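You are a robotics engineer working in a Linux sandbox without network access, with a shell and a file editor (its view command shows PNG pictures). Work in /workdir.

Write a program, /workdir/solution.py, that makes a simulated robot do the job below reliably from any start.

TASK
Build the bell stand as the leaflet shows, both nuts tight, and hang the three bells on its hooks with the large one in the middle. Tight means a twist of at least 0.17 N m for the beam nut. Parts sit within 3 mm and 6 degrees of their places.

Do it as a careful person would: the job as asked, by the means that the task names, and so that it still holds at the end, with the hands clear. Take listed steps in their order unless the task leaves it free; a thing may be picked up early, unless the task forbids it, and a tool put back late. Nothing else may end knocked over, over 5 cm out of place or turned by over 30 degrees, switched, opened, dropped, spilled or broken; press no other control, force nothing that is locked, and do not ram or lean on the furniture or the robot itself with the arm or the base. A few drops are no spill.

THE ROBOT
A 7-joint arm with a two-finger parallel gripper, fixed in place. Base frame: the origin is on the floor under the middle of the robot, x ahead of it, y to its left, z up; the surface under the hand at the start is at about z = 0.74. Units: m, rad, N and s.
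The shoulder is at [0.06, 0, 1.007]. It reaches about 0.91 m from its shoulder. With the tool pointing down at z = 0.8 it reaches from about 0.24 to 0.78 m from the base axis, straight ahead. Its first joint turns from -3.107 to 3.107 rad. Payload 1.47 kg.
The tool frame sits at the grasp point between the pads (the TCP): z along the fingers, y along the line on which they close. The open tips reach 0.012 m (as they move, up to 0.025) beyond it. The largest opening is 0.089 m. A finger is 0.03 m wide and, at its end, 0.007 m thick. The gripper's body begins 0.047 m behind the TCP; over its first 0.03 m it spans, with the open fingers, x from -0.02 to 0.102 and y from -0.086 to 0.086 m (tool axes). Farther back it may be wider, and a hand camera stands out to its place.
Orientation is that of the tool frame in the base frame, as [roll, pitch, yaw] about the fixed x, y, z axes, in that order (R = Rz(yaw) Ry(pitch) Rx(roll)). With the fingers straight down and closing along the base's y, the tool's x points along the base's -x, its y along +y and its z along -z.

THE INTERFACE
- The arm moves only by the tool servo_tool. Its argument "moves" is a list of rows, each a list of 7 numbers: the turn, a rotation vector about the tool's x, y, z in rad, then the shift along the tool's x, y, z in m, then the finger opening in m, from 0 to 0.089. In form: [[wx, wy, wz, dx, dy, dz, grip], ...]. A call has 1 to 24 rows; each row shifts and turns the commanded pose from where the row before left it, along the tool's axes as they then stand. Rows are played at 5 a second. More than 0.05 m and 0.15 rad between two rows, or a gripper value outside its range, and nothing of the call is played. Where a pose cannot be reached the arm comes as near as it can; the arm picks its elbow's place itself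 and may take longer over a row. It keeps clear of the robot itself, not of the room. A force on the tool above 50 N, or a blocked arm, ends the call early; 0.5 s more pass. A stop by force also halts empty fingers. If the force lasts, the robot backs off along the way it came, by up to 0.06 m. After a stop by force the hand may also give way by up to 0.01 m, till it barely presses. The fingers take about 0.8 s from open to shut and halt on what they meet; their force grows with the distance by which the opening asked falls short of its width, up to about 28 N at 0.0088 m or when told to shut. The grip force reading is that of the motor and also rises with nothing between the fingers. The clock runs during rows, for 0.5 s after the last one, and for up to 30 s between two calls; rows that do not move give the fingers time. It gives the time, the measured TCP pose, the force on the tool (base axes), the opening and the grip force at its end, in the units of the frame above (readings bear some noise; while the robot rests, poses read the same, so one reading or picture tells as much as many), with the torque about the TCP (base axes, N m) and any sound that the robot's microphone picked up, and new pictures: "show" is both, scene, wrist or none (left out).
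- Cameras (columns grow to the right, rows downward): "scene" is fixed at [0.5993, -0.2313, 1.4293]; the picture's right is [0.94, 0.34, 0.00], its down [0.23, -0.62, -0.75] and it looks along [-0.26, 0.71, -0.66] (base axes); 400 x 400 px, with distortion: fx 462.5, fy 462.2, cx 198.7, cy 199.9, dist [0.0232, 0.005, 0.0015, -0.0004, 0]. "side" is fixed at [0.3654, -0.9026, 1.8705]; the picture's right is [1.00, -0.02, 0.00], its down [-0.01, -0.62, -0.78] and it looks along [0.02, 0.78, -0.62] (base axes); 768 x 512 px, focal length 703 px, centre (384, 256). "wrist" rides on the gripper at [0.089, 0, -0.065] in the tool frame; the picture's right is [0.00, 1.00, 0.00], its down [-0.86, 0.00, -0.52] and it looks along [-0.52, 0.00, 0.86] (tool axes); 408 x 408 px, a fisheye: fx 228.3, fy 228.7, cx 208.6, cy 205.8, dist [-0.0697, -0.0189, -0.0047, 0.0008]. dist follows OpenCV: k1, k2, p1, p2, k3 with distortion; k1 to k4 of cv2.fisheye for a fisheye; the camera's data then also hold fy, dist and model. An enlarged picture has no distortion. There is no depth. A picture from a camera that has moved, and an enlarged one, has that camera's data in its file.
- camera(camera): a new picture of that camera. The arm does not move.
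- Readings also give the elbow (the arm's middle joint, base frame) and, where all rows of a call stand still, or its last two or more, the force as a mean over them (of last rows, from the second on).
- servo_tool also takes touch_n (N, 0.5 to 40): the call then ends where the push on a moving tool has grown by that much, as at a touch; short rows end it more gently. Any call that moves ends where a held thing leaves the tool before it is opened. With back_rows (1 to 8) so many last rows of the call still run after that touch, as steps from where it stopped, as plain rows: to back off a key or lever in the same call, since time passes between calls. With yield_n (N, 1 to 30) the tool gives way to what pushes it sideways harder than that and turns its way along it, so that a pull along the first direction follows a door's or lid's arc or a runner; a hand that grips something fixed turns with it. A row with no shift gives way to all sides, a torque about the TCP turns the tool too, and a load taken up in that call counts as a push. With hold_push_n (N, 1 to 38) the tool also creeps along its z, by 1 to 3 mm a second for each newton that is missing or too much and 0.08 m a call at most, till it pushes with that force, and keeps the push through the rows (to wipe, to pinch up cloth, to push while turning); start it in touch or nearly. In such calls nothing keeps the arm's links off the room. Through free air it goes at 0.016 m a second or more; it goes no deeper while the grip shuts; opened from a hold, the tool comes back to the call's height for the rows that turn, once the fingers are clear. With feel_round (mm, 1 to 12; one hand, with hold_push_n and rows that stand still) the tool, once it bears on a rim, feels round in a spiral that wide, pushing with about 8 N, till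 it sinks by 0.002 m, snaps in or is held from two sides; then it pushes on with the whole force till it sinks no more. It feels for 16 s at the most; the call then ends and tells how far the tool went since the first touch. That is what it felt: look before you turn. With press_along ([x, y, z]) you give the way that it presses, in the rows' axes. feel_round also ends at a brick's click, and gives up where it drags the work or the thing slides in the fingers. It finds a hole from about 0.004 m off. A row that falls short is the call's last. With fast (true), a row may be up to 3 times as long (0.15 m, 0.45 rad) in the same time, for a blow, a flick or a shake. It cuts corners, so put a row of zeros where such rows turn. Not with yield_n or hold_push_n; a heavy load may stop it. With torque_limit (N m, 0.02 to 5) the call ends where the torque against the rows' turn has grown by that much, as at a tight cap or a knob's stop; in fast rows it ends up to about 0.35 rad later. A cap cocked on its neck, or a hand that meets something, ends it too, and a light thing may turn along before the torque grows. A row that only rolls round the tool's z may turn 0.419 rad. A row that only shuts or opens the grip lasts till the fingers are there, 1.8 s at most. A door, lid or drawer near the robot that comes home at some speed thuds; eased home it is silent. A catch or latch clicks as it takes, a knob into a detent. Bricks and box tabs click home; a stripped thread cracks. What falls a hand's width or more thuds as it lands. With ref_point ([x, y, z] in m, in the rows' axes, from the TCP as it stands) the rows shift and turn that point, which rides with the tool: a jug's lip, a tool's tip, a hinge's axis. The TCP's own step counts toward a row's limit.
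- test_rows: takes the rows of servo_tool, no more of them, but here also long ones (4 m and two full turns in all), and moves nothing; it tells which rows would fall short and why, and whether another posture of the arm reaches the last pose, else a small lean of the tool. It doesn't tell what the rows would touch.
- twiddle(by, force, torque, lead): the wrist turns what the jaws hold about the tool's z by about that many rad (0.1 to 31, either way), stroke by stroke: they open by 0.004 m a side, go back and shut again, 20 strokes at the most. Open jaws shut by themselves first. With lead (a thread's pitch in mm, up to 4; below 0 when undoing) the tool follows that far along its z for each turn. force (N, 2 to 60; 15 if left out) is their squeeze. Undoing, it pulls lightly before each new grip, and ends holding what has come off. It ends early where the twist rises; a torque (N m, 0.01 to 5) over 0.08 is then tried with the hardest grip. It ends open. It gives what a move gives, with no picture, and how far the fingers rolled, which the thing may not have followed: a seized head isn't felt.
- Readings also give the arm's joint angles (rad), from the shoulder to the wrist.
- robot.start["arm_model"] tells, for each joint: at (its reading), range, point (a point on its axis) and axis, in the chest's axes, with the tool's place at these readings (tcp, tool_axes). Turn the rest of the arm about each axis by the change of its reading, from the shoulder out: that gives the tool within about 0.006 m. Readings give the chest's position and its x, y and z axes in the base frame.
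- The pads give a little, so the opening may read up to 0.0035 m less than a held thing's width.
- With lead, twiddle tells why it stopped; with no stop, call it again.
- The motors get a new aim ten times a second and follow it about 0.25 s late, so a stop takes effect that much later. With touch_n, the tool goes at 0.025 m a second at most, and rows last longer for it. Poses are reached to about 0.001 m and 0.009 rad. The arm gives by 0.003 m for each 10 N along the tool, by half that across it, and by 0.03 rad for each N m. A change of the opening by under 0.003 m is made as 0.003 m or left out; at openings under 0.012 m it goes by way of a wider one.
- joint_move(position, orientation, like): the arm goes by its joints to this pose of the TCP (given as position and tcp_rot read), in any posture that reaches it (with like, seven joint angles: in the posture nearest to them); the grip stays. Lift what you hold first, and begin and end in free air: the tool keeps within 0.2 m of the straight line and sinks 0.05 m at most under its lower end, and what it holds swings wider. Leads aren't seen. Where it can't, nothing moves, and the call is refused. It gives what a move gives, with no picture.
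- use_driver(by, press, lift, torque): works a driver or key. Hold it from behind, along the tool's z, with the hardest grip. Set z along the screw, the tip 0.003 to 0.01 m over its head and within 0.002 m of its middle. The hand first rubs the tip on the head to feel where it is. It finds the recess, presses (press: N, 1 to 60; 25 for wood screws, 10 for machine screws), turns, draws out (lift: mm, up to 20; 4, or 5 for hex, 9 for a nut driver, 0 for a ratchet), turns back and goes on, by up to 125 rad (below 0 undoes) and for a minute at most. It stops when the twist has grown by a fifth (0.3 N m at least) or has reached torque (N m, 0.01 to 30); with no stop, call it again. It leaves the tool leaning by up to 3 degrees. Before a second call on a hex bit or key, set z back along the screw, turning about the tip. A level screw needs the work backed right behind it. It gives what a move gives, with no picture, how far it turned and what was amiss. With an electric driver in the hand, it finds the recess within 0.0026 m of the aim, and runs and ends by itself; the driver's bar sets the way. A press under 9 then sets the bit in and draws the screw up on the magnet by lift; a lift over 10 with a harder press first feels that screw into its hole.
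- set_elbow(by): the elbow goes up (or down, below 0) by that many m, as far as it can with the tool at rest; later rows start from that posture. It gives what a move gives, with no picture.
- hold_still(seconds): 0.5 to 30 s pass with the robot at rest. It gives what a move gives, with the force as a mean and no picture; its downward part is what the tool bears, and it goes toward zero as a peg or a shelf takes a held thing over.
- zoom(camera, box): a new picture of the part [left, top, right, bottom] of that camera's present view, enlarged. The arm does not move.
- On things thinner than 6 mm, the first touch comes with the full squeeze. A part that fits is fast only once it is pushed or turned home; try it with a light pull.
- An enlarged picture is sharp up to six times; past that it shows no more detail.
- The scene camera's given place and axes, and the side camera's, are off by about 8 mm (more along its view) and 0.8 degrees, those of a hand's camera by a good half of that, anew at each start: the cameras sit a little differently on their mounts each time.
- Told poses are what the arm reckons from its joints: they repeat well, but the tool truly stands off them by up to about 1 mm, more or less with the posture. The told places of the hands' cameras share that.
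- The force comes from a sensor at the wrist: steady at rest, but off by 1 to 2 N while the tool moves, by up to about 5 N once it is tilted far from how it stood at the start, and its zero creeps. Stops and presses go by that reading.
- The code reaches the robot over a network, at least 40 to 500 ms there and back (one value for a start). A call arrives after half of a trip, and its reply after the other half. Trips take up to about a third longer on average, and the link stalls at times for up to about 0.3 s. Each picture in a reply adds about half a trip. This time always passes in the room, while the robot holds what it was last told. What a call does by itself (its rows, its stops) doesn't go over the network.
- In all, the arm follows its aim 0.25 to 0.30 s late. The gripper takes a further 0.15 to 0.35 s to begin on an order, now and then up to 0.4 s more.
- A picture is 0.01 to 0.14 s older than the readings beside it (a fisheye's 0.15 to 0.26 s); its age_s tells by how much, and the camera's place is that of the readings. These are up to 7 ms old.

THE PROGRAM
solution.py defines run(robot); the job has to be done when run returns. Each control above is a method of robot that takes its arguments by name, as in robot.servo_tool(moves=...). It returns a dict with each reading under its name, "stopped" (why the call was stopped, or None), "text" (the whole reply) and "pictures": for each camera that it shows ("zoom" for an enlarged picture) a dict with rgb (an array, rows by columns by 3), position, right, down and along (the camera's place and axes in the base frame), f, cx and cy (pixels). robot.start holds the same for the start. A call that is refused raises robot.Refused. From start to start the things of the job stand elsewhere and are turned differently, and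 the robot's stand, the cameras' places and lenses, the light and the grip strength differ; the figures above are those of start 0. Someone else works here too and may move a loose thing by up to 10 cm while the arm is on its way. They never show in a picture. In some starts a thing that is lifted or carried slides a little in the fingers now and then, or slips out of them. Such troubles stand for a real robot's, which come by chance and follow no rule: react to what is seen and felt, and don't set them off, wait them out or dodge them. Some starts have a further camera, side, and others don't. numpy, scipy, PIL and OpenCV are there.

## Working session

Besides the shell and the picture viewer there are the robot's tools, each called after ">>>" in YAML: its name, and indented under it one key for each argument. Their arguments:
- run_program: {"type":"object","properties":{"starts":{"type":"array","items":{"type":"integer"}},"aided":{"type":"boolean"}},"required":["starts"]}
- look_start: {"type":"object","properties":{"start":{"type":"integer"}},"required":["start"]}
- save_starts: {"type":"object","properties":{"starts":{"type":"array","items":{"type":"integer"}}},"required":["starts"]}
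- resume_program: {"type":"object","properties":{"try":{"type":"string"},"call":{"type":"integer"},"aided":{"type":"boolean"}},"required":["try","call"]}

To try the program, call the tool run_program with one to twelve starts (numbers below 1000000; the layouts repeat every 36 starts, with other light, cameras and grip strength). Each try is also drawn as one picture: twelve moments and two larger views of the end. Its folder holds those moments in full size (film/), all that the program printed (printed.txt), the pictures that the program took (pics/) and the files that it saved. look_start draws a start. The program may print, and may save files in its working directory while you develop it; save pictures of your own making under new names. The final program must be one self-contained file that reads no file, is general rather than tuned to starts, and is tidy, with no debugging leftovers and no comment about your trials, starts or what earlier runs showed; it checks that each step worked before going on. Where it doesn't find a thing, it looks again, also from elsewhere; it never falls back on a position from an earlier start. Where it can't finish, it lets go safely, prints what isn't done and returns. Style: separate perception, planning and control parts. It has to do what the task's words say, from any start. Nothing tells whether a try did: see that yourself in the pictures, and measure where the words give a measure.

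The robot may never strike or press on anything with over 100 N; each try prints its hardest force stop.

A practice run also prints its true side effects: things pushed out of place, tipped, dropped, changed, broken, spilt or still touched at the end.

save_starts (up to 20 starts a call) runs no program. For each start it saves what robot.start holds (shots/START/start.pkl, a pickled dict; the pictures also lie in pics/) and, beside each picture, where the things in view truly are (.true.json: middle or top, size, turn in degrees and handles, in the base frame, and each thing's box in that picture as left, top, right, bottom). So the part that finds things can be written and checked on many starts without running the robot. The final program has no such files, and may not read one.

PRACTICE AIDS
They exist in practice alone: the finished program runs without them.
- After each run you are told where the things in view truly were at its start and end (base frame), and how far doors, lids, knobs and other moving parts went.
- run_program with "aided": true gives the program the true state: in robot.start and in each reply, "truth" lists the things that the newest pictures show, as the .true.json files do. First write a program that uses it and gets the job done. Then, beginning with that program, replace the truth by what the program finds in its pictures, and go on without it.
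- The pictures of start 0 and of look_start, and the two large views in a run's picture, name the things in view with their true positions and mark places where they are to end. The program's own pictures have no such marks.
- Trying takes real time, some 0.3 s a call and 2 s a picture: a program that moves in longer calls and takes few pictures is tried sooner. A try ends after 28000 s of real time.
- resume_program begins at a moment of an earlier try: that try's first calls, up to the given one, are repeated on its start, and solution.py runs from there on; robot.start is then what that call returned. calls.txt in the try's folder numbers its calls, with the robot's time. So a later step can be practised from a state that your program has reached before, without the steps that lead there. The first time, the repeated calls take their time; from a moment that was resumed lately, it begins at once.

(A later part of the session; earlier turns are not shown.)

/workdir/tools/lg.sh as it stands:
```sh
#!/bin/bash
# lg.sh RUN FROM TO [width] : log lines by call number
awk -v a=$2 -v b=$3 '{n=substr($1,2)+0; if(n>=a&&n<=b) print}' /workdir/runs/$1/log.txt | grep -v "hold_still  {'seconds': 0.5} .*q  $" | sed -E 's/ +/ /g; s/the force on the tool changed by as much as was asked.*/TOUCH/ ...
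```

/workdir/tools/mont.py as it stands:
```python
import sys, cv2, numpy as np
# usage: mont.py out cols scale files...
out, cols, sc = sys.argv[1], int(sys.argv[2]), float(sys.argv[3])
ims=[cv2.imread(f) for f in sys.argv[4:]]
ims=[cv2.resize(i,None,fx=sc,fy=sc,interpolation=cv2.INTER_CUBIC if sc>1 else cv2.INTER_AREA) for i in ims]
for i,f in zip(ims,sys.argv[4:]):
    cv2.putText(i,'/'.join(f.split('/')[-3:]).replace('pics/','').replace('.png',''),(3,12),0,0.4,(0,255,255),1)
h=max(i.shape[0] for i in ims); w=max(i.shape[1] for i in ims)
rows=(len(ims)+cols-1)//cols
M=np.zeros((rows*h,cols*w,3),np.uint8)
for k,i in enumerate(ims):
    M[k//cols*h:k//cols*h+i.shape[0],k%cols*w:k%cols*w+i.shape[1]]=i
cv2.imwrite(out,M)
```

```bash
cd /workdir && ls runs/023_start9/dbg | grep -E "^01[2-7].*jpg" | tr '\n' ' '; python3 tools/mont.py tmp/m.png 3 1.2 runs/023_start9/dbg/0130_*.jpg runs/023_start9/dbg/0140_*.jpg runs/023_start9/dbg/0151_*.jpg runs/023_start9/dbg/0159_fit*.jpg; tools/lg.sh 023_start9 124 173 220
```

```text
0122_scan.jpg 0123_fitpillar.jpg 0129_fitpillar.jpg 0133_scan.jpg 0134_fitbase.jpg 0135_fitpillar.jpg 0144_fitpillar.jpg 0148_scan.jpg 0149_fitpillar.jpg 0155_fitpillar.jpg 0161_idnone.jpg 0161_scan.jpg 0162_fitbase.jpg 0163_fitpillar.jpg 0169_idnut.jpg 0170_idnone.jpg 0170_scan.jpg 0171_fitbase.jpg 0172_fitpillar.jpg 0176_idnone.jpg 0176_scan.jpg 0177_fitbase.jpg 0178_fitpillar.jpg [124 222s] servo_tool 2 [0.3798,0.4247,0.8857] F [0.5,-0.2,0.3] T [0.03,0.07,0.02] w 0.0333 0.1 q 
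[125 225s] servo_tool 10 {'touch_n': 4.0} [0.3799,0.4252,0.8404] F [0.5,-0.2,0.1] T [0.04,0.07,0.02] w 0.0333 0.1 q 
[126 227s] servo_tool 3 [0.3799,0.4252,0.8402] F [0.63,-0.23,0.04] T [0.03,0.12,0.02] w 0.0185 27.9 q 
[126 227s] STEP held ['first pillar','second pillar']
[127 229s] servo_tool 5 {'touch_n': 12.0} [0.3799,0.4253,0.8602] F [0.6,-0.3,-2.3] T [0.05,0.08,0.02] w 0.0185 28.2 q 
[129 230s] fit pillar held [ 0.95 172.2 ] moved [-0.5 1. 0.1] [-0.4 0.3 0. ] [0.3797,0.4247,0.8108] yaw -0.1 tilt 0.4 ERR [-0.3,-0.3,-1.2] true yaw 66.0 tilt 0
[129 230s] LOW [1,1,1,1,1,1,1,1,1,1,1,1,1,3,3,3,4,4,4,4,4,4,6,9,17,17,17,17,17] 0.3s
[130 237s] servo_tool 24 [0.5154,0.1921,0.8899] F [0.4,-0.2,-2.4] T [0.03,0.05,0.01] w 0.0185 28.2 q 
[131 240s] servo_tool 11 [0.5067,0.1206,1.0084] F [0.8,-0.3,-2.2] T [0.06,0.12,0.01] w 0.0185 27.6 q 
[133 241s] scan gone [] missing [] 0.1s
[134 241s] fit base [ 0.98 172.4 ] moved [-0. 0.4 0.1] [-0. 0. 0.1] [0.4336,0.0611,0.8123] yaw 38.6 tilt 0.0 ERR [-0.4,1.1,-0.7] true yaw 39.0 tilt 0
[135 241s] fit pillar held [ 0.85 83.5 ] [0.85,0.84,0.86,0.7,0.72,0.68,0.86,0.2,0.52,0.6,0.2,0.4,0.42,0.3,0.56] moved [ 0.1 -0. 0.2] [ 0.1 0.1 -0. ] [0.5071,0.1204,0.9591] yaw 23.5 tilt 0.3 ERR [0.1,0.4,-0.9] true yaw 90
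[136 245s] servo_tool 5 [0.507,0.1208,0.9907] F [0.9,-0.2,-2.0] T [0.05,0.11,0.02] w 0.0185 27.6 q 
[137 246s] short 125.8
[138 252s] servo_tool 24 {'touch_n': 5.0} [0.5072,0.1198,0.8715] F [3.2,-1.3,-1.2] T [0.08,0.1,0.02] w 0.0185 27.5 q 
[139 253s] servo_tool 2 {'touch_n': 5.0} [0.5076,0.12,0.8643] F [1.7,-0.5,-2.0] T [0.06,0.11,0.02] w 0.0185 27.8 q stopped in row 2: TOUCH
[140 254s] short 0.2
[141 256s] servo_tool 3 [0.5064,0.1201,0.8638] F [1.16,-0.51,-0.5] T [0.08,0.08,0.02] w 0.0327 0.0 q 
[142 260s] servo_tool 14 {'touch_n': 12.0} [0.5062,0.1203,0.9344] F [0.4,-0.4,-0.3] T [0.07,0.06,0.02] w 0.0327 0.0 q 
[144 261s] fit pillar [ 0.99 139.7 ] moved [-0.1 -0.7 0.2] [ 0.1 0.1 -0. ] [0.5077,0.1197,0.8156] yaw 23.6 tilt 0.2 ERR [-0.3,0.7,-0.4] true yaw 91.0 tilt 0
[144 261s] STEP ['first pillar']
[144 261s] PLAN pillar [0.554 0.23 0.751] 19 lean -30 -> [0.479 0.405 0.739] lean 62 cost 10.3 0.7s
[145 264s] joint_move [0.5618,0.2169,0.8995] F [0.3,-0.5,-0.2] T [0.07,0.03,0.02] w 0.0327 0.0 q [0.53,0.48,-0.06,1.58,-0.16,1.3,-1.31] 
[146 266s] joint_move [0.569,0.3059,0.8302] F [0.0,-0.5,-0.1] T [0.06,0.0,0.03] w 0.0327 0.0 q [0.67,0.94,0.01,1.02,-0.33,1.59,-0.63] 
[148 267s] scan gone [] missing [] 0.1s
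[149 267s] fit pillar [ 0.86 264. ] [0.86,0.86,0.86] moved [-0. -0.1 -0.2] [-0.1 0. -0. ] [0.5537,0.2295,0.7506] yaw 78.6 tilt 92.4 ERR [-0.3,0.5,-1.4] true yaw 167.0 tilt 92
[150 269s] servo_tool 2 [0.5669,0.2934,0.8095] F [0.1,-0.4,0.0] T [0.05,0.01,0.02] w 0.0327 0.0 q 
[151 272s] servo_tool 10 {'touch_n': 4.0} [0.5622,0.2709,0.7697] F [0.0,-0.5,-0.1] T [0.06,0.0,0.03] w 0.0327 0.0 q 
[152 274s] servo_tool 3 [0.5621,0.271,0.7698] F [-0.05,-0.37,-0.1] T [0.06,-0.01,0.04] w 0.0185 27.7 q 
[152 274s] STEP held ['first pillar']
[153 276s] servo_tool 5 {'touch_n': 12.0} [0.5619,0.2711,0.79] F [-0.1,-0.8,-1.8] T [0.08,0.0,0.02] w 0.0185 28.1 q 
[155 277s] fit pillar held [ 0.88 215. ] [0.72,0.64,0.66,0.66,0.68,0.72,0.71,0.1,0.13,0.12,0.1,0.88,0.46,0.25,0.37] moved [19.3 -0.2 24.3] [-0.2 17.7 0.6] [0.5537,0.2328,0.7557] yaw 78.2 tilt 74.5 ERR [-1.3,2.8,-6.3] tru
[155 277s] ONWARD first pillar cost 7.9 0.0s
[155 277s] LOW [1,1,2,2,3,2,2,2,2,1,1,1,1,1,1,1,1,1,1,1,1,1,1,1,1,1,1,1,1,1,1,2,2,3,3,3,4,17,17,17,17] 0.4s
[156 284s] servo_tool 24 [0.4429,0.2336,0.8508] F [0.1,-0.4,-2.5] T [0.1,0.02,0.03] w 0.0185 27.7 q [1.15,0.5,-0.4,1.84,-0.36,1.37,1.97] 
[157 289s] servo_tool 24 [0.3633,0.0408,1.0066] F [0.3,-0.6,-2.4] T [0.1,0.04,0.02] w 0.0185 27.4 q [1.25,-0.39,-0.53,2.34,-0.74,1.73,2.42] 
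[158 290s] servo_tool 2 [0.3581,0.0236,1.0067] F [0.3,-0.4,-2.4] T [0.09,0.02,0.03] w 0.0185 27.4 q [1.22,-0.44,-0.53,2.39,-0.77,1.74,2.41] 
[159 292s] hold_still {'seconds': 0.5} [0.358,0.0234,1.0063] F [0.23,-0.31,-2.29] T [0.07,0.03,0.03] w 0.0185 27.4 q [1.22,-0.45,-0.53,2.39,-0.77,1.74,2.41] 
[161 292s] identify [ 0.352 -0.048 0.759] None
[161 292s] scan gone [] missing [] 0.4s
[162 292s] fit base [ 0.97 98.5 ] moved [-0.2 -1.1 -0.1] [-0. 0. -0.2] [0.4334,0.0601,0.8122] yaw 38.4 tilt 0.0 ERR [-0.6,0.1,-0.8] true yaw 39.0 tilt 0
[163 292s] fit pillar held [ 0.92 190.6 ] [0.67,0.68,0.68,0.25,0.36,0.63,0.35,0.37,0.68,0.47,0.51,0.92] moved [13.9 3.7 10.8] [-1.7 10.2 -1.2] [0.3581,-0.0061,0.96] yaw -96.7 tilt 10.4 ERR [0.1,-0.1,0.0] true yaw 34.0 ti
[163 292s] ONWARD first pillar cost 7.5 0.0s
[163 292s] LOW [17,17,17,17,17,17,17,17,17,17,17,17,17,17,17,17,17,17,17,17,17,17,17,17,17,17,17] 0.3s
[164 300s] servo_tool 24 [0.4103,0.0109,0.9944] F [0.0,-0.8,-2.5] T [0.11,-0.01,0.0] w 0.0185 27.6 q [1.52,-0.44,-1.24,2.03,-0.39,1.66,0.61] 
[165 306s] servo_tool 24 [0.3743,-0.0154,1.0124] F [0.7,-0.8,-2.3] T [0.04,0.08,0.07] w 0.0185 27.6 q [1.23,-1.42,-1.02,2.34,-0.6,1.56,-0.55] 
[166 307s] servo_tool 5 [0.3549,-0.0204,1.0098] F [1.0,-0.4,-2.4] T [0.02,0.12,0.11] w 0.0185 27.4 q [1.13,-1.61,-0.99,2.46,-0.67,1.56,-0.76] 
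[167 309s] hold_still {'seconds': 0.5} [0.3551,-0.0205,1.0098] F [0.83,-0.56,-2.44] T [0.02,0.1,0.09] w 0.0185 28.2 q [1.13,-1.61,-0.99,2.46,-0.67,1.56,-0.75] 
[169 309s] identify [0.493 0.309 0.759] ('nut','[0.4988,0.3148,0.7511] yaw -14.8 tilt 91.8 ERR [0.8,1.8,-0.9] true yaw 73.0 tilt 90',array([ 0.84,173. ]))
[170 309s] identify [0.351 0.059 0.759] None
[170 309s] scan gone [('nut',array([0.494,0.238,0.752]))] missing [] 0.8s
[171 309s] fit base [ 0.92 221.4 ] moved [0.1 0.9 0.1] [0. 0. 0.1] [0.4336,0.0609,0.8123] yaw 38.5 tilt 0.1 ERR [-0.4,0.9,-0.7] true yaw 39.0 tilt 0
[172 309s] fit pillar held [ 0.92 175.7 ] [0.74,0.92] moved [-6.1 -1.7 -3.1] [ 0.8 -3.7 0.5] [0.3574,-0.0025,0.9579] yaw 68.7 tilt 4.0 ERR [-3.6,-17.5,-3.1] true yaw -161.0 tilt 19
[172 309s] ONWARD first pillar cost 7.7 0.0s
[172 309s] LOW [17] 0.4s
[173 313s] servo_tool 1 [0.3551,-0.0195,1.0098] F [0.7,-0.4,-2.5] T [0.01,0.09,0.1] w 0.0185 28.0 q [1.11,-1.68,-1.01,2.48,-0.68,1.54,-0.77] [ WARN:0@0.007] global loadsave.cpp:275 findDecoder imread_('runs/023_start9/dbg/0130_*.jpg'): can't open/read file: check file path/integrity
[ WARN:0@0.007] global loadsave.cpp:275 findDecoder imread_('runs/023_start9/dbg/0140_*.jpg'): can't open/read file: check file path/integrity
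[ WARN:0@0.007] global loadsave.cpp:275 findDecoder imread_('runs/023_start9/dbg/0151_*.jpg'): can't open/read file: check file path/integrity
[ WARN:0@0.007] global loadsave.cpp:275 findDecoder imread_('runs/023_start9/dbg/0159_fit*.jpg'): can't open/read file: check file path/integrity
Traceback (most recent call last):
  File "/workdir/tools/mont.py", line 5, in <module>
    ims=[cv2.resize(i,None,fx=sc,fy=sc,interpolation=cv2.INTER_CUBIC if sc>1 else cv2.INTER_AREA) for i in ims]
         ~~~~~~~~~~^^^^^^^^^^^^^^^^^^^^^^^^^^^^^^^^^^^^^^^^^^^^^^^^^^^^^^^^^^^^^^^^^^^^^^^^^^^^^^
cv2.error: OpenCV(4.12.0) /io/opencv/modules/imgproc/src/resize.cpp:4208: error: (-215:Assertion failed) !ssize.empty() in function 'resize'
```

View /workdir/tmp/m.png

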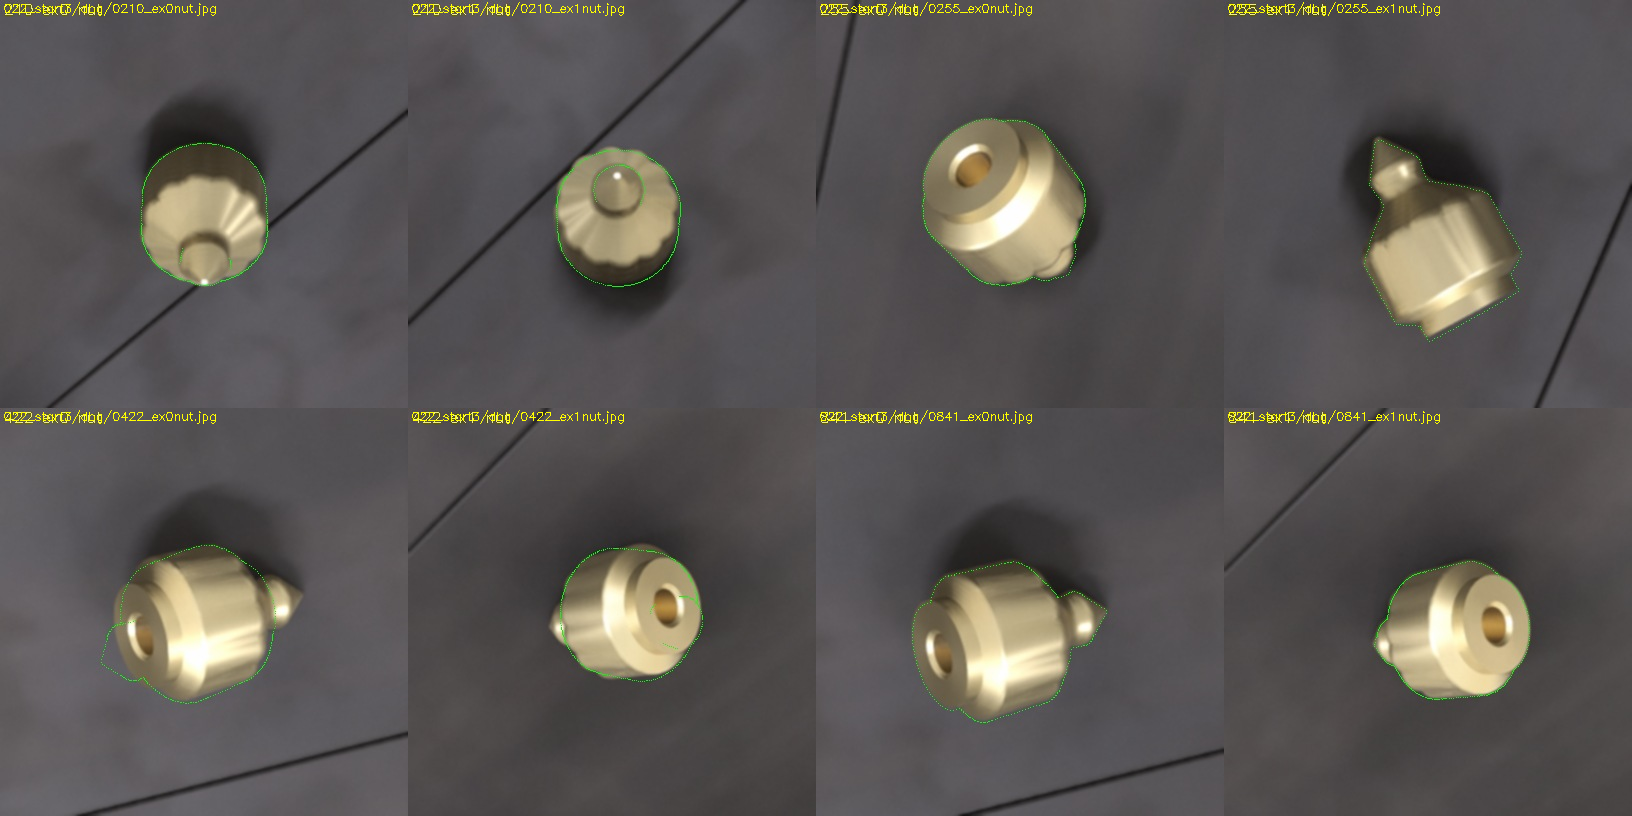

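```bash
cd /workdir && python3 tools/mont.py tmp/m.png 4 1.0 runs/023_start9/dbg/0155_fit*.jpg runs/023_start9/dbg/0163_fit*.jpg runs/023_start9/dbg/0172_fit*.jpg runs/023_start9/dbg/0178_fit*.jpg; cat tools/load.py
```

```text
import glob, pickle, sys, os, time, json
for f in sorted(glob.glob('/workdir/src/[1-8]*.py')): exec(compile(open(f).read(),f,'exec'))
np.set_printoptions(suppress=True,linewidth=200,precision=4)
def overlay(view,parts,colour=(0,255,0),im=None):
    if im is None: im=view.image[...,2::-1].clip(0,255).astype(np.uint8).copy()
    for p in parts:
        for u in outline(view,p.shape,p.pose)[1]: im[int(u[1]+.5),int(u[0]+.5)]=colour
    return im
def sheet(ims,cols,path='/workdir/tmp/a.png',size=None):
    if size: ims=[cv2.resize(i,(size,int(size*i.shape[0]/i.shape[1])),interpolation=cv2.INTER_AREA) for i in ims]
    h=max(i.shape[0] for i in ims); w=max(i.shape[1] for i in ims)
    ims=[np.pad(i,((0,h-i.shape[0]),(0,w-i.shape[1]),(0,0))) for i in ims]; ims+=[ims[0]*0]*(-len(ims)%cols)
    cv2.imwrite(path,np.vstack([np.hstack(ims[i:i+cols]) for i in range(0,len(ims),cols)]))
def restore(s,start):
    sc=Scene(); cam=HandCamera(start)
    sc.parts=[Part(k,p) for k,p,_ in s['parts']]
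    for p,x in zip(sc.parts,s['parts']): p.seat=Seat(*x[2]) if x[2] else None
    sc.held=None if s['held'] is None else sc.parts[s['held']]
    sc.grip,sc.table,sc.leaflet,sc.wall=s['grip'],s['table'],s['leaflet'],s['wall']
    if s['ground']: sc.ground=Solid.__new__(Solid); sc.ground.__dict__.update(s['ground'])
    cam.error,cam.tint=s['error'],s['tint']
    return sc,cam
def at(run,call):
    d=f'/workdir/runs/{run}/dbg/'; start=pickle.load(open(d+'start.pkl','rb'))
    f=d+f'{call:04d}.pkl'
    if os.path.exists(f):
        pic,op,s,*rest=pickle.load(open(f,'rb')); sc,cam=restore(s,start); v=View(pic,cam,op); v.truth=rest[0] if rest else None
    else: s=pickle.load(open(d+f'state_{call:04d}.pkl','rb')); sc,cam=restore(s,start); v=None
    return start,s,sc,v
```

View /workdir/tmp/m.png

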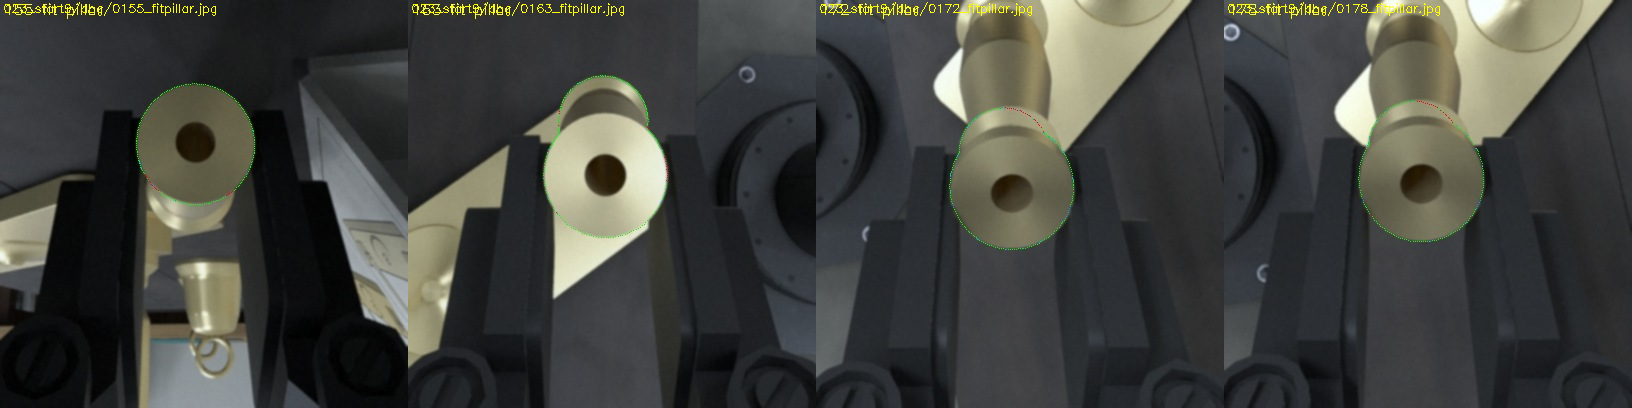

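```bash
cd /workdir && cat > tools/ev.sh <<'E'
#!/bin/bash
# ev.sh RUN [FROM TO] [width]: main events only
awk -v a=${2:-0} -v b=${3:-99999} '{n=substr($1,2)+0; if(n>=a&&n<=b) print}' /workdir/runs/$1/log.txt | grep -E "PLAN|raise|EXAMINE|ONWARD|BUG|NUDGE|BAD|left the tool|REFUSED|thud" | sed -E 's/ +/ /g; s/, /,/g; s/\[([0-9]+) [0-9]+s\]/\1/; s/\[[0-9.,]{30,}\]//; s/ [0-9.]+s$//; s/ F \[.* q / /' | cut -c1-${4:-150}
E
chmod +x tools/ev.sh; tools/ev.sh 023_start14 150 700
```

```text
158 PLAN beam [0.201 0.653 0.761] 4 lean 0 -> beam lean 0 cost 0.9
172 servo_tool 3 [0.3334,0.4669,0.9427] heard: thud
174 raise DROP beam [37,38,190]
192 EXAMINE beam 0.13 4 0.86 [0.2861,0.4482,0.761] yaw -46.1 tilt 0.0 ERR [0.1,1.2,-1.0] true yaw -46.0 tilt 0 rel [58. 68. 22.]
208 EXAMINE beam 0.02 4 0.86 [0.2861,0.4481,0.761] yaw -46.1 tilt 0.0 ERR [0.1,1.1,-1.0] true yaw -46.0 tilt 0 rel [58. 68. 22.]
208 PLAN beam [0.286 0.448 0.761] 11 lean 0 -> [0.207 0.639 0.739] lean 0 cost 4.0
216 raise the fingers missed the beam
219 PLAN beam [0.286 0.448 0.761] 5 lean -18 -> [0.207 0.639 0.739] lean -18 cost 3.9
239 EXAMINE beam 0.13 4 0.98 [0.2777,0.4489,0.761] yaw -58.0 tilt 0.0 ERR [-0.3,0.9,-1.0] true yaw -58.0 tilt 0 rel [65. 74. 22.]
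253 EXAMINE beam 0.02 4 0.93 [0.2778,0.449,0.761] yaw -58.1 tilt 0.0 ERR [-0.2,1.0,-1.0] true yaw -58.0 tilt 0 rel [65. 73. 22.]
253 PLAN beam [0.278 0.449 0.761] 4 lean 30 -> beam lean 30 cost 4.0
281 PLAN nut [0.177 0.51 0.751] 25 lean 30 -> [0.174 0.51 0.741] lean -50 cost 4.2
294 servo_tool 24 [0.1801,0.5107,0.7918] stopped in row 11: the held thing left the tool; the commanded pose is now the measured one
294 raise the arm stopped: stopped in row 11: the held thing left the tool; the commanded pose is now the measured one
296 servo_tool 14 {'touch_n': 12.0} [0.1812,0.5114,0.8016] stopped in row 3: the held thing left the tool; the commanded pose is now the measured one
310 EXAMINE nut 0.13 4 0.91 [0.1864,0.5024,0.7494] yaw -28.9 tilt 122.8 ERR [0.4,0.4,-1.6] true yaw -29.0 tilt 123 rel [167. 102. 10.]
324 EXAMINE nut 0.02 4 0.97 [0.1865,0.5024,0.7494] yaw -29.4 tilt 122.7 ERR [0.5,0.4,-1.6] true yaw -29.0 tilt 123 rel [167. 101. 10.]
324 PLAN nut [0.026 0.583 0.751] 25 lean 45 -> [0.076 0.608 0.739] lean -47 cost 4.0
346 PLAN nut [0.077 0.608 0.757] 25 lean 0 -> first nut lean 0 cost 1.7
363 fit nut held BAD [ 0.21 110.2 ]  moved [ 3.3 0.2 -1.6] [-0.5 2.4 -0. ] [0.4469,0.3893,0.9265] yaw 120.6 tilt 2.6 ERR [1.9,-2.7,12.5] true yaw -61.
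376 servo_tool 3 {'hold_push_n': 8.0,'feel_round': 5.0,'press_along': } [0.4416,0.4018,0.9271] [1.13,0.31,-0.36,1.79,0.13,1.03,1.61] the tool went sin
377 raise the nut has left the hand
393 EXAMINE nut 0.13 4 0.95 [0.4647,0.4359,0.762] yaw -115.9 tilt 47.6 ERR [-0.3,0.9,-1.0] true yaw -130.0 tilt 49 rel [-79. -46. 23.]
410 EXAMINE nut 0.02 4 0.94 [0.4645,0.4358,0.7624] yaw -115.2 tilt 48.2 ERR [-0.5,0.8,-0.6] true yaw -130.0 tilt 49 rel [-78. -46. 23.]
410 PLAN nut [0.187 0.502 0.749] 25 lean 30 -> [0.178 0.517 0.752] lean -1 cost 6.1
432 PLAN nut [0.187 0.503 0.752] 25 lean 30 -> [0.184 0.505 0.741] lean -51 cost 4.2
443 servo_tool 24 [0.1552,0.5165,0.7887] stopped in row 14: the held thing left the tool; the commanded pose is now the measured one
443 raise the arm stopped: stopped in row 14: the held thing left the tool; the commanded pose is now the measured one
460 EXAMINE nut 0.13 4 0.91 [0.1512,0.5026,0.7513] yaw -29.3 tilt 93.4 ERR [0.2,0.6,-0.7] true yaw 54.0 tilt 93 rel [192. 126. 12.]
474 EXAMINE nut 0.02 4 0.99 [0.1514,0.5024,0.7513] yaw -29.4 tilt 92.3 ERR [0.4,0.4,-0.7] true yaw 54.0 tilt 93 rel [192. 126. 12.]
474 PLAN nut [0.151 0.502 0.751] 25 lean -30 -> [0.201 0.627 0.739] lean 62 cost 3.8
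487 fit nut held BAD [0. 2.]  moved [-0.8 -0. -0.6] [ 0. -0.5 0. ] [0.1527,0.5027,0.7726] yaw -29.4 tilt 92.8 ERR [9.7,14.7,20.6] true yaw -113.0 tilt
487 raise the nut has left the hand
488 servo_tool 15 {'touch_n': 12.0} [0.1611,0.4971,0.7904] stopped in row 1: the held thing left the tool; the commanded pose is now the measured one
503 EXAMINE nut 0.13 4 0.83 [0.1427,0.4883,0.752] yaw -22.6 tilt 88.0 ERR [-0.3,0.3,-0.0] true yaw -113.0 tilt 90 rel [188. 143. 13.]
517 EXAMINE nut 0.02 4 0.98 [0.1431,0.4883,0.7515] yaw -22.6 tilt 90.4 ERR [0.1,0.3,-0.5] true yaw -113.0 tilt 90 rel [188. 142. 12.]
517 PLAN nut [0.143 0.488 0.751] 25 lean 30 -> [0.165 0.54 0.741] lean -48 cost 5.8
539 PLAN nut [0.165 0.54 0.756] 25 lean 0 -> first nut lean 0 cost 1.8
552 servo_tool 3 [0.3804,0.3922,0.9326] heard: thud
554 raise DROP nut [-49,44,183]
570 EXAMINE nut 0.13 4 0.9 [0.4298,0.2899,0.7493] yaw -53.1 tilt 123.5 ERR [-0.2,-0.1,-1.7] true yaw -143.0 tilt 123 rel [-156. 83. 10.]
586 EXAMINE nut 0.02 4 0.98 [0.4301,0.2902,0.7494] yaw -53.0 tilt 122.7 ERR [0.1,0.2,-1.6] true yaw -143.0 tilt 123 rel [-156. 83. 10.]
586 PLAN nut [0.43 0.29 0.749] 27 lean 0 -> [0.17 0.529 0.756] lean 13 cost 3.9
602 ONWARD [0.17 0.529 0.754] cost 2.3
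612 PLAN nut [0.18 0.516 0.752] 25 lean -30 -> [0.18 0.516 0.739] lean 62 cost 4.3
635 PLAN nut [0.18 0.516 0.756] 25 lean 0 -> first nut lean 0 cost 1.8
663 PLAN none
663 PLAN none
663 NUDGE None
663 raise no way was found to move the nut
680 EXAMINE nut 0.13 4 0.95 [0.4645,0.436,0.762] yaw -115.7 tilt 48.8 ERR [-0.5,1.0,-1.0] true yaw -130.0 tilt 49 rel [-78. -46. 22.]
696 EXAMINE nut 0.02 4 0.92 [0.4647,0.4359,0.7621] yaw -115.3 tilt 48.6 ERR [-0.3,0.9,-0.9] true yaw -130.0 tilt 49 rel [-78. -46. 23.]
696 PLAN none
696 PLAN none
696 NUDGE None
696 raise no way was found to move the nut
```

```bash
cd /workdir && tools/lg.sh 023_start14 288 296 190; echo; tools/lg.sh 023_start14 350 378 230; python3 tools/mont.py tmp/m.png 4 1.0 runs/023_start14/dbg/0363_fit*.jpg runs/023_start14/dbg/035[5-9]_fit*.jpg runs/023_start14/dbg/0362_fit*.jpg runs/023_start14/dbg/029[0-3]_fit*.jpg
```

```text
[288 550s] servo_tool 2 [0.196,0.4797,0.8093] F [0.1,1.2,-0.7] T [-0.08,0.06,0.06] w 0.0388 0.0 q 
[289 552s] servo_tool 10 {'touch_n': 4.0} [0.1825,0.4991,0.7704] F [-0.1,0.9,-0.5] T [-0.08,0.03,0.02] w 0.0388 0.0 q 
[290 554s] servo_tool 3 [0.1826,0.498,0.7703] F [-0.09,0.93,-0.45] T [-0.12,0.02,0.04] w 0.0248 28.2 q 
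[290 554s] STEP held ['first nut','second nut']
[291 556s] servo_tool 5 {'touch_n': 12.0} [0.1825,0.4979,0.7902] F [0.0,1.1,-1.5] T [-0.11,0.03,0.04] w 0.0248 28.2 q 
[293 557s] fit nut held [ 0.97 173. ] moved [-0.2 0.1 0.5] [-0.1 -0.2 -0.2] [0.1766,0.5074,0.7717] yaw -55.0 tilt 92.3 ERR [0.6,0.4,-0.3] true yaw -61.0 tilt 93
[293 557s] LOW [1,1,1,1,1,1,1,1,1,1,1,1,1,1,1,1,1,2,2,3,3,2] 0.3s
[294 561s] servo_tool 24 [0.1801,0.5107,0.7918] F [-0.1,0.7,0.3] T [-0.1,0.0,0.0] w 0.0 21.8 q stopped in row 11: the held thing left the tool; the commanded pose is now the measured one
[294 561s] raise the arm stopped: stopped in row 11: the held thing left the tool; the commanded pose is now the measured one
[296 562s] servo_tool 14 {'touch_n': 12.0} [0.1812,0.5114,0.8016] F [-0.2,0.2,-0.4] T [-0.05,-0.01,0.0] w 0.0 22.2 q stopped in row 3: the held thing left the tool; the commanded pose is now
[296 562s] STEP ['first nut','second nut']

[350 648s] scan gone [] missing [] 0.1s
[351 648s] fit nut [ 0.92 415.2 ] moved [-0.7 0.4 0. ] [ 0. -0. 0.] [0.0765,0.6083,0.7566] yaw 170.7 tilt 0.0 ERR [-0.5,0.3,-0.4] true yaw -10.0 tilt 0
[352 649s] servo_tool 2 [0.0766,0.6084,0.8128] F [0.0,0.3,-0.1] T [-0.02,0.02,-0.02] w 0.0388 0.1 q 
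[353 652s] servo_tool 10 {'touch_n': 4.0} [0.0765,0.6081,0.7675] F [-0.6,0.1,0.1] T [0.0,-0.07,-0.01] w 0.0388 0.1 q 
[354 653s] servo_tool 3 [0.0765,0.608,0.7677] F [-0.45,0.09,0.18] T [-0.02,-0.05,-0.02] w 0.0248 28.0 q 
[354 653s] STEP held ['first nut','second nut']
[355 655s] servo_tool 5 {'touch_n': 12.0} [0.0763,0.6087,0.7881] F [-0.3,0.5,-1.2] T [-0.06,-0.04,-0.02] w 0.0248 28.3 q 
[357 656s] fit nut held [ 0.98 217.3 ] moved [-0.8 0.1 0.8] [ 0.1 -0.3 -0.2] [0.0763,0.609,0.776] yaw 170.7 tilt 0.0 ERR [0.3,-0.0,-0.0] true yaw -10.0 tilt 0
[357 656s] LOW [1,1,1,1,1,1,1,1,1,1,1,1,1,1,10,11,12,16,16,16,16,17,17,17,17,17,17] 0.3s
[358 662s] servo_tool 24 [0.2202,0.4063,0.7807] F [-0.3,0.5,-0.2] T [-0.05,0.0,-0.01] w 0.0245 5.3 q 
[359 667s] servo_tool 22 [0.4454,0.3907,0.9364] F [-0.5,0.3,-1.0] T [-0.06,-0.06,0.0] w 0.0245 27.9 q [1.15,0.31,-0.41,1.76,0.13,1.1,1.58] 
[360 668s] hold_still {'seconds': 0.5} [0.4454,0.3908,0.9362] F [-0.32,0.29,-1.05] T [-0.02,-0.05,-0.02] w 0.0245 27.3 q [1.15,0.31,-0.41,1.76,0.13,1.1,1.58] 
[361 668s] scan gone [] missing [] 0.1s
[362 668s] fit base [ 0.98 144.5 ] moved [0. 0.6 0. ] [-0. -0. 0.1] [0.3767,0.4583,0.812] yaw 135.5 tilt 0.0 ERR [0.7,1.3,-1.0] true yaw -44.0 tilt 0
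[363 668s] fit nut held BAD [ 0.21 110.2 ] [0.21,0.36,0.24,0.21,0.48,0.5,0.33,0.4,0.62,0.44,0.24,0.16,0.41,0.2,0.3] moved [ 3.3 0.2 -1.6] [-0.5 2.4 -0. ] [0.4469,0.3893,0.9265] yaw 120.6 tilt 2.6 ERR [1.9,-2.7,12.5] true yaw -61.0
[364 671s] servo_tool 5 [0.4463,0.3924,0.9249] F [-1.7,-0.5,9.8] T [-0.05,-0.04,-0.02] w 0.0245 28.1 q [1.15,0.32,-0.4,1.78,0.14,1.06,1.58] 
[365 672s] hold_still {'seconds': 0.5} [0.4464,0.3925,0.9249] F [-1.66,-0.36,9.52] T [-0.03,-0.06,-0.02] w 0.0245 28.4 q [1.15,0.32,-0.4,1.78,0.14,1.06,1.58] 
[366 673s] servo_tool 1 [0.4463,0.3926,0.9248] F [-2.0,-1.7,16.5] T [-0.05,-0.08,-0.02] w 0.0245 27.8 q [1.15,0.32,-0.4,1.78,0.14,1.05,1.58] 
[367 674s] hold_still {'seconds': 0.5} [0.4463,0.3928,0.9248] F [-1.93,-1.31,16.45] T [-0.06,-0.08,-0.02] w 0.0245 27.6 q [1.15,0.32,-0.4,1.78,0.14,1.05,1.58] 
[368 675s] servo_tool 1 [0.447,0.393,0.9231] F [-0.7,0.8,20.6] T [-0.03,-0.01,-0.02] w 0.0248 27.7 q [1.15,0.33,-0.4,1.78,0.14,1.06,1.58] 
[369 676s] hold_still {'seconds': 0.5} [0.447,0.393,0.9231] F [-0.71,0.92,20.07] T [-0.05,-0.09,-0.01] w 0.0248 27.7 q [1.14,0.33,-0.4,1.78,0.14,1.06,1.58] 
[369 676s] short 17.8
[370 677s] servo_tool 5 {'touch_n': 5.0} [0.4467,0.3931,0.923] F [-0.5,0.4,0.3] T [-0.04,-0.04,-0.01] w 0.0248 28.4 q [1.14,0.32,-0.39,1.78,0.14,1.05,1.58] stopped in row 2: TOUCH
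[371 678s] hold_still {'seconds': 0.5} [0.4469,0.3931,0.923] F [-0.6,0.34,0.15] T [-0.02,-0.05,-0.01] w 0.0248 28.0 q [1.14,0.33,-0.39,1.78,0.14,1.06,1.58] 
[371 678s] short 17.7
[371 678s] short 17.7
[372 695s] servo_tool 3 {'hold_push_n': 8.0,'feel_round': 5.0,'press_along': [-0.0019999986666669333,0.007592565454140041,0.9999691760025196]} [0.4429,0.3981,0.923] F [-0.23,1.55,7.21] T [-0.02,-0.04,-0.02] w 0.0248 27.7 q [1.13,0
[373 696s] hold_still {'seconds': 0.5} [0.443,0.398,0.923] F [-0.53,2.37,12.35] T [-0.04,-0.04,-0.02] w 0.0248 27.9 q [1.13,0.32,-0.37,1.79,0.13,1.04,1.6] 
[373 696s] short 17.7
[374 697s] servo_tool 5 {'touch_n': 5.0} [0.4427,0.3977,0.9231] F [-1.0,-0.2,2.2] T [-0.08,-0.05,-0.02] w 0.0245 28.1 q [1.13,0.32,-0.37,1.79,0.13,1.03,1.6] stopped in row 3: TOUCH
[375 698s] hold_still {'seconds': 0.5} [0.4428,0.3977,0.9232] F [-0.69,-0.03,1.3] T [-0.05,-0.04,-0.02] w 0.0245 28.1 q [1.13,0.31,-0.37,1.8,0.13,1.03,1.6] 
[375 698s] short 17.9
[375 698s] short 17.9
[376 707s] servo_tool 3 {'hold_push_n': 8.0,'feel_round': 5.0,'press_along': [0.001999998666666932,0.020591157027141295,0.999785979226363]} [0.4416,0.4018,0.9271] F [-0.72,0.69,7.29] T [-0.05,-0.07,-0.03] w 0.0 22.2 q [1.13,0.31,-
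[377 708s] hold_still {'seconds': 0.5} [0.4419,0.4019,0.9275] F [-0.48,0.31,-0.06] T [-0.03,-0.06,-0.03] w 0.0 22.6 q [1.13,0.31,-0.36,1.79,0.13,1.03,1.61] 
[377 708s] raise the nut has left the hand
[378 712s] servo_tool 15 {'touch_n': 12.0} [0.4408,0.4003,0.9977] F [-0.2,0.3,-0.3] T [-0.03,-0.02,-0.02] w 0.0 22.6 q [1.12,0.25,-0.36,1.66,0.1,1.21,1.63] 
[378 712s] STEP ['first nut','second nut']
```

View /workdir/tmp/m.png

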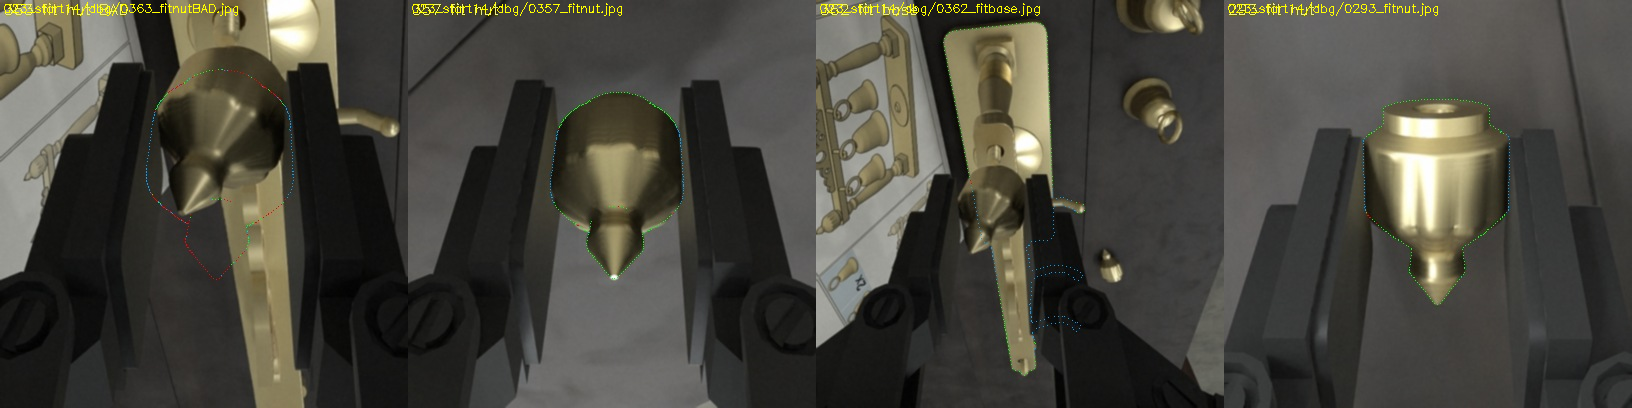

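```bash
cd /workdir && grep -c "fit .* held" runs/02[1-3]*/log.txt | awk -F: '{s+=$2} END {print "held fits",s}'; grep -H "held BAD" runs/02[1-3]*/log.txt | sed -E 's/ +/ /g; s/runs.//; s/.log.txt//; s/moved.*ERR/ERR/; s/, /,/g' | cut -c1-200; echo; tools/ev.sh 023_start18 300 1300 135 | grep -v "EXAMINE.* 0.13 "
```

```text
held fits 363
021_start10:[297 619s] fit nut held BAD [ 0.59 196. ] [0.59,0.55,0.55,0.58,0.48,0.54,0.41,0.52] ERR [-0.1,0.1,-0.6] true yaw 81.0 tilt 13
022_start2:[331 574s] fit pillar held BAD [ 0.1 147.2] [0.1,0.09,0.05,0.14,0.22,0.14,0.43,0.14] ERR [-20.5,-2.2,-3.7] true yaw 84.0 tilt 25
022_start2:[685 1540s] fit large bell held BAD [ 0.09 259.5 ] [0.09,0.1,0.43,0.38,0.39,0.12,0.14,0.34] ERR [-3.2,-6.6,15.4] true yaw 150.0 tilt 1
022_start2:[690 1544s] fit large bell held BAD [ 0.08 249.5 ] [0.08,0.1,0.42,0.38,0.38,0.12,0.16,0.35] ERR [-3.9,-7.1,14.6] true yaw 150.0 tilt 1
022_start2:[696 1552s] fit large bell held BAD [ 0.09 252.9 ] [0.09,0.09,0.38,0.36,0.35,0.13,0.15,0.39] ERR [-4.4,-8.6,12.3] true yaw 150.0 tilt 3
022_start2:[701 1555s] fit large bell held BAD [ 0.08 252.3 ] [0.08,0.09,0.39,0.36,0.37,0.13,0.14,0.41] ERR [-4.4,-9.0,12.1] true yaw 150.0 tilt 3
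022_start2:[707 1563s] fit large bell held BAD [ 0.09 252.2 ] [0.09,0.1,0.35,0.26,0.35,0.12,0.31,0.37] ERR [-5.4,-9.8,13.9] true yaw 150.0 tilt 5
022_start2:[712 1566s] fit large bell held BAD [ 0.08 256.5 ] [0.08,0.11,0.35,0.33,0.35,0.17,0.3,0.34] ERR [-4.4,-9.7,13.4] true yaw 150.0 tilt 5
022_start2:[718 1574s] fit large bell held BAD [ 0.09 259.9 ] [0.09,0.09,0.34,0.33,0.35,0.14,0.32,0.39] ERR [-4.4,-9.7,12.9] true yaw 150.0 tilt 6
022_start2:[723 1582s] fit large bell held BAD [ 0.06 276.2 ] [0.06,0.06,0.44,0.45,0.44,0.09,0.14,0.27] ERR [-4.3,-8.0,12.3] true yaw 150.0 tilt 0
022_start3:[852 1782s] fit nut held BAD [ 0. 87.] [0.0,0.08,0.08,0.0,0.33,0.0,0.32,0.0] ERR [16.1,-27.1,8.8] true yaw 125.0 tilt 93
023_start14:[363 668s] fit nut held BAD [ 0.21 110.2 ] [0.21,0.36,0.24,0.21,0.48,0.5,0.33,0.4,0.62,0.44,0.24,0.16,0.41,0.2,0.3] ERR [1.9,-2.7,12.5] true yaw -61.0 tilt 17
023_start14:[487 883s] fit nut held BAD [0. 2.] [0.0,0.0,0.0,0.0,0.06,0.0,0.0,0.04,0.05,0.04,0.03,0.0,0.0,0.0,0.0] ERR [9.7,14.7,20.6] true yaw -113.0 tilt 90
023_start18:[831 1583s] fit nut held BAD [ 0.52 184.8 ] [0.52,0.51,0.51,0.5,0.21,0.17,0.34,0.13,0.03,0.12,0.04,0.48,0.47,0.43,0.45] ERR [0.1,-1.1,-0.4] true yaw -78.0 tilt 123

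319 EXAMINE nut 0.02 4 0.96 [0.2362,0.568,0.7516] yaw -172.1 tilt 92.0 ERR [0.2,-1.0,-0.4] true yaw -172.0 tilt 93 rel [169. 22. 12.]
319 PLAN nut [0.236 0.568 0.752] 25 lean -30 -> [0.211 0.593 0.739] lean 62 cost 4.2
343 PLAN nut [0.21 0.593 0.756] 25 lean 0 -> first nut lean 0 cost 1.9
355 servo_tool 14 [0.2174,0.5681,0.8578] stopped in row 6: the held thing left the tool; the commanded pose is now the measured one
355 raise the arm stopped: stopped in row 6: the held thing left the tool; the commanded pose is now the measured one
388 EXAMINE nut 0.02 4 0.93 [0.2175,0.6169,0.7496] yaw 73.7 tilt 124.1 ERR [0.5,-0.1,-1.4] true yaw 151.0 tilt 123 rel [218. 2. 10.]
388 PLAN nut [0.141 0.522 0.752] 25 lean 45 -> [0.191 0.522 0.739] lean -47 cost 4.8
411 PLAN nut [0.191 0.522 0.756] 25 lean 0 -> first nut lean 0 cost 1.9
437 PLAN nut [0.218 0.617 0.75 ] drag 34 lean 0 -> [0.214 0.603 0.759] lean 0 cost 4.7
452 PLAN nut [0.219 0.621 0.75 ] drag 34 lean 0 -> [0.215 0.607 0.759] lean 0 cost 4.4
465 PLAN nut [0.22 0.622 0.75 ] drag 34 lean 0 -> [0.216 0.608 0.759] lean 0 cost 4.4
478 PLAN nut [0.222 0.627 0.751] drag 34 lean 0 -> [0.218 0.613 0.759] lean 0 cost 4.5
491 PLAN nut [0.223 0.63 0.75 ] drag 34 lean 0 -> [0.218 0.616 0.759] lean 0 cost 4.5
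504 PLAN nut [0.223 0.632 0.75 ] drag 34 lean 0 -> [0.219 0.618 0.759] lean 0 cost 4.6
517 PLAN nut [0.224 0.634 0.75 ] drag 34 lean 0 -> [0.22 0.596 0.759] lean 0 cost 4.6
530 PLAN nut [0.225 0.612 0.75 ] drag 34 lean 0 -> [0.22 0.598 0.759] lean 0 cost 4.4
543 PLAN nut [0.225 0.614 0.75 ] drag 34 lean 0 -> [0.221 0.6 0.759] lean 0 cost 4.4
556 PLAN nut [0.226 0.616 0.749] drag 34 lean 0 -> [0.222 0.603 0.759] lean 0 cost 4.4
569 PLAN nut [0.226 0.618 0.75 ] drag 34 lean 0 -> [0.222 0.605 0.759] lean 0 cost 4.4
582 PLAN nut [0.226 0.621 0.75 ] drag 34 lean 0 -> [0.222 0.607 0.759] lean 0 cost 4.4
595 PLAN nut [0.227 0.623 0.749] drag 34 lean 0 -> [0.223 0.609 0.759] lean 0 cost 4.4
608 PLAN nut [0.227 0.625 0.75 ] drag 34 lean 0 -> [0.223 0.611 0.759] lean 0 cost 4.5
621 PLAN nut [0.228 0.627 0.749] drag 34 lean 0 -> [0.224 0.613 0.759] lean 0 cost 4.5
634 PLAN nut [0.229 0.629 0.75 ] drag 34 lean 0 -> [0.225 0.616 0.759] lean 0 cost 4.6
647 PLAN nut [0.23 0.631 0.75 ] drag 34 lean 0 -> [0.226 0.618 0.759] lean 0 cost 4.6
660 PLAN nut [0.23 0.634 0.75 ] drag 34 lean 0 -> [0.226 0.595 0.759] lean 0 cost 4.8
673 PLAN nut [0.231 0.611 0.75 ] drag 34 lean 20 -> [0.227 0.597 0.759] lean 20 cost 4.9
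686 PLAN nut [0.234 0.618 0.751] drag 34 lean 20 -> [0.229 0.604 0.759] lean 20 cost 4.8
699 PLAN nut [0.236 0.624 0.751] drag 34 lean 20 -> [0.232 0.61 0.759] lean 20 cost 4.9
712 PLAN nut [0.238 0.628 0.752] 25 lean 30 -> [0.207 0.587 0.752] lean 60 cost 8.9
733 PLAN nut [0.213 0.602 0.751] 25 lean 0 -> [0.207 0.586 0.752] lean 0 cost 5.6
754 PLAN nut [0.214 0.602 0.752] 25 lean -15 -> [0.21 0.602 0.741] lean 65 cost 4.9
775 PLAN nut [0.209 0.601 0.756] 25 lean 0 -> second nut lean 0 cost 1.9
787 servo_tool 20 [0.2333,0.584,0.8451] stopped in row 8: the held thing left the tool; the commanded pose is now the measured one
787 raise the arm stopped: stopped in row 8: the held thing left the tool; the commanded pose is now the measured one
820 EXAMINE nut 0.02 4 0.92 [0.2422,0.5559,0.7495] yaw -42.1 tilt 123.8 ERR [0.2,-1.1,-1.5] true yaw -79.0 tilt 123 rel [157. 26. 10.]
820 PLAN nut [0.242 0.556 0.75 ] 25 lean -30 -> [0.176 0.576 0.758] lean -62 cost 2.0
831 fit nut held BAD [ 0.52 184.8 ]  moved [-0. -0.3 0.1] [ 0.8 -0.4 -0.1] [0.2421,0.5559,0.7696] yaw -37.4 tilt 123.3 ERR [0.1,-1.1,-0
841 fit nut BAD [ 0.07 182. ] [0.07,0.11,0.2] moved [-1.6 -0.4 0.3] [-0. 0. -0.3] [0.1903,0.5806,0.7734] yaw 17.9 tilt 92.7 ERR [0.3,4.
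845 PLAN nut [0.191 0.574 0.752] 25 lean 0 -> [0.175 0.571 0.752] lean -1 cost 5.1
865 PLAN nut [0.191 0.575 0.752] 25 lean 0 -> [0.175 0.572 0.752] lean -1 cost 4.6
885 PLAN nut [0.191 0.576 0.752] 25 lean 30 -> [0.188 0.575 0.741] lean -51 cost 6.1
906 PLAN nut [0.185 0.576 0.756] 25 lean 0 -> second nut lean 0 cost 1.8
918 servo_tool 24 [0.2297,0.5736,0.8728] stopped in row 19: the held thing left the tool; the commanded pose is now the measured one
918 raise the arm stopped: stopped in row 19: the held thing left the tool; the commanded pose is now the measured one
950 EXAMINE nut 0.02 4 0.91 [0.2744,0.584,0.7498] yaw -54.6 tilt 126.1 ERR [0.4,-1.0,-1.2] true yaw 23.0 tilt 123 rel [154. -17. 10.]
950 PLAN nut [0.274 0.584 0.75 ] 27 lean 0 -> [0.207 0.607 0.754] lean -32 cost 3.8
973 PLAN nut [0.223 0.611 0.752] 25 lean 30 -> [0.22 0.61 0.741] lean -50 cost 5.7
994 PLAN nut [0.216 0.612 0.757] 25 lean 0 -> second nut lean 0 cost 1.8
1023 PLAN small bell [0.388 0.318 0.768] 26 lean 10 -> first small bell lean 10 cost 2.1
1049 PLAN large bell [0.467 0.185 0.774] 26 lean 10 -> large bell lean 10 cost 2.3
1075 PLAN small bell [0.266 0.413 0.768] 26 lean -10 -> [0.191 0.588 0.739] lean -10 cost 3.6
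1096 PLAN small bell [0.192 0.589 0.77 ] 26 lean 10 -> second small bell lean 10 cost 1.8
1108 servo_tool 11 [0.342,0.3561,0.8883] [1.51,-0.06,-0.6,2.39,-0.08,0.63,0.2] stopped in row 11: the held thing left the tool; the com
1108 raise the arm stopped: stopped in row 11: the held thing left the tool; the commanded pose is now the measured one
1109 hold_still {'seconds': 0.5} [0.342,0.3562,0.8883] [1.51,-0.06,-0.6,2.39,-0.08,0.63,0.2] heard: thud
1203 EXAMINE small bell 0.02 4 0.48 [0.3472,0.4775,0.7854] yaw 96.2 tilt 52.8 ERR [35.2,-4.5,-60.6] true yaw 133.0 tilt 1 rel [27. 4. 4
1280 EXAMINE small bell 0.02 4 0.37 [0.3836,0.4055,0.8483] yaw 122.9 tilt 7.0 ERR [71.6,-76.5,2.3] true yaw 133.0 tilt 1 rel [-50. 28. 
1280 raise no small bell was found
```

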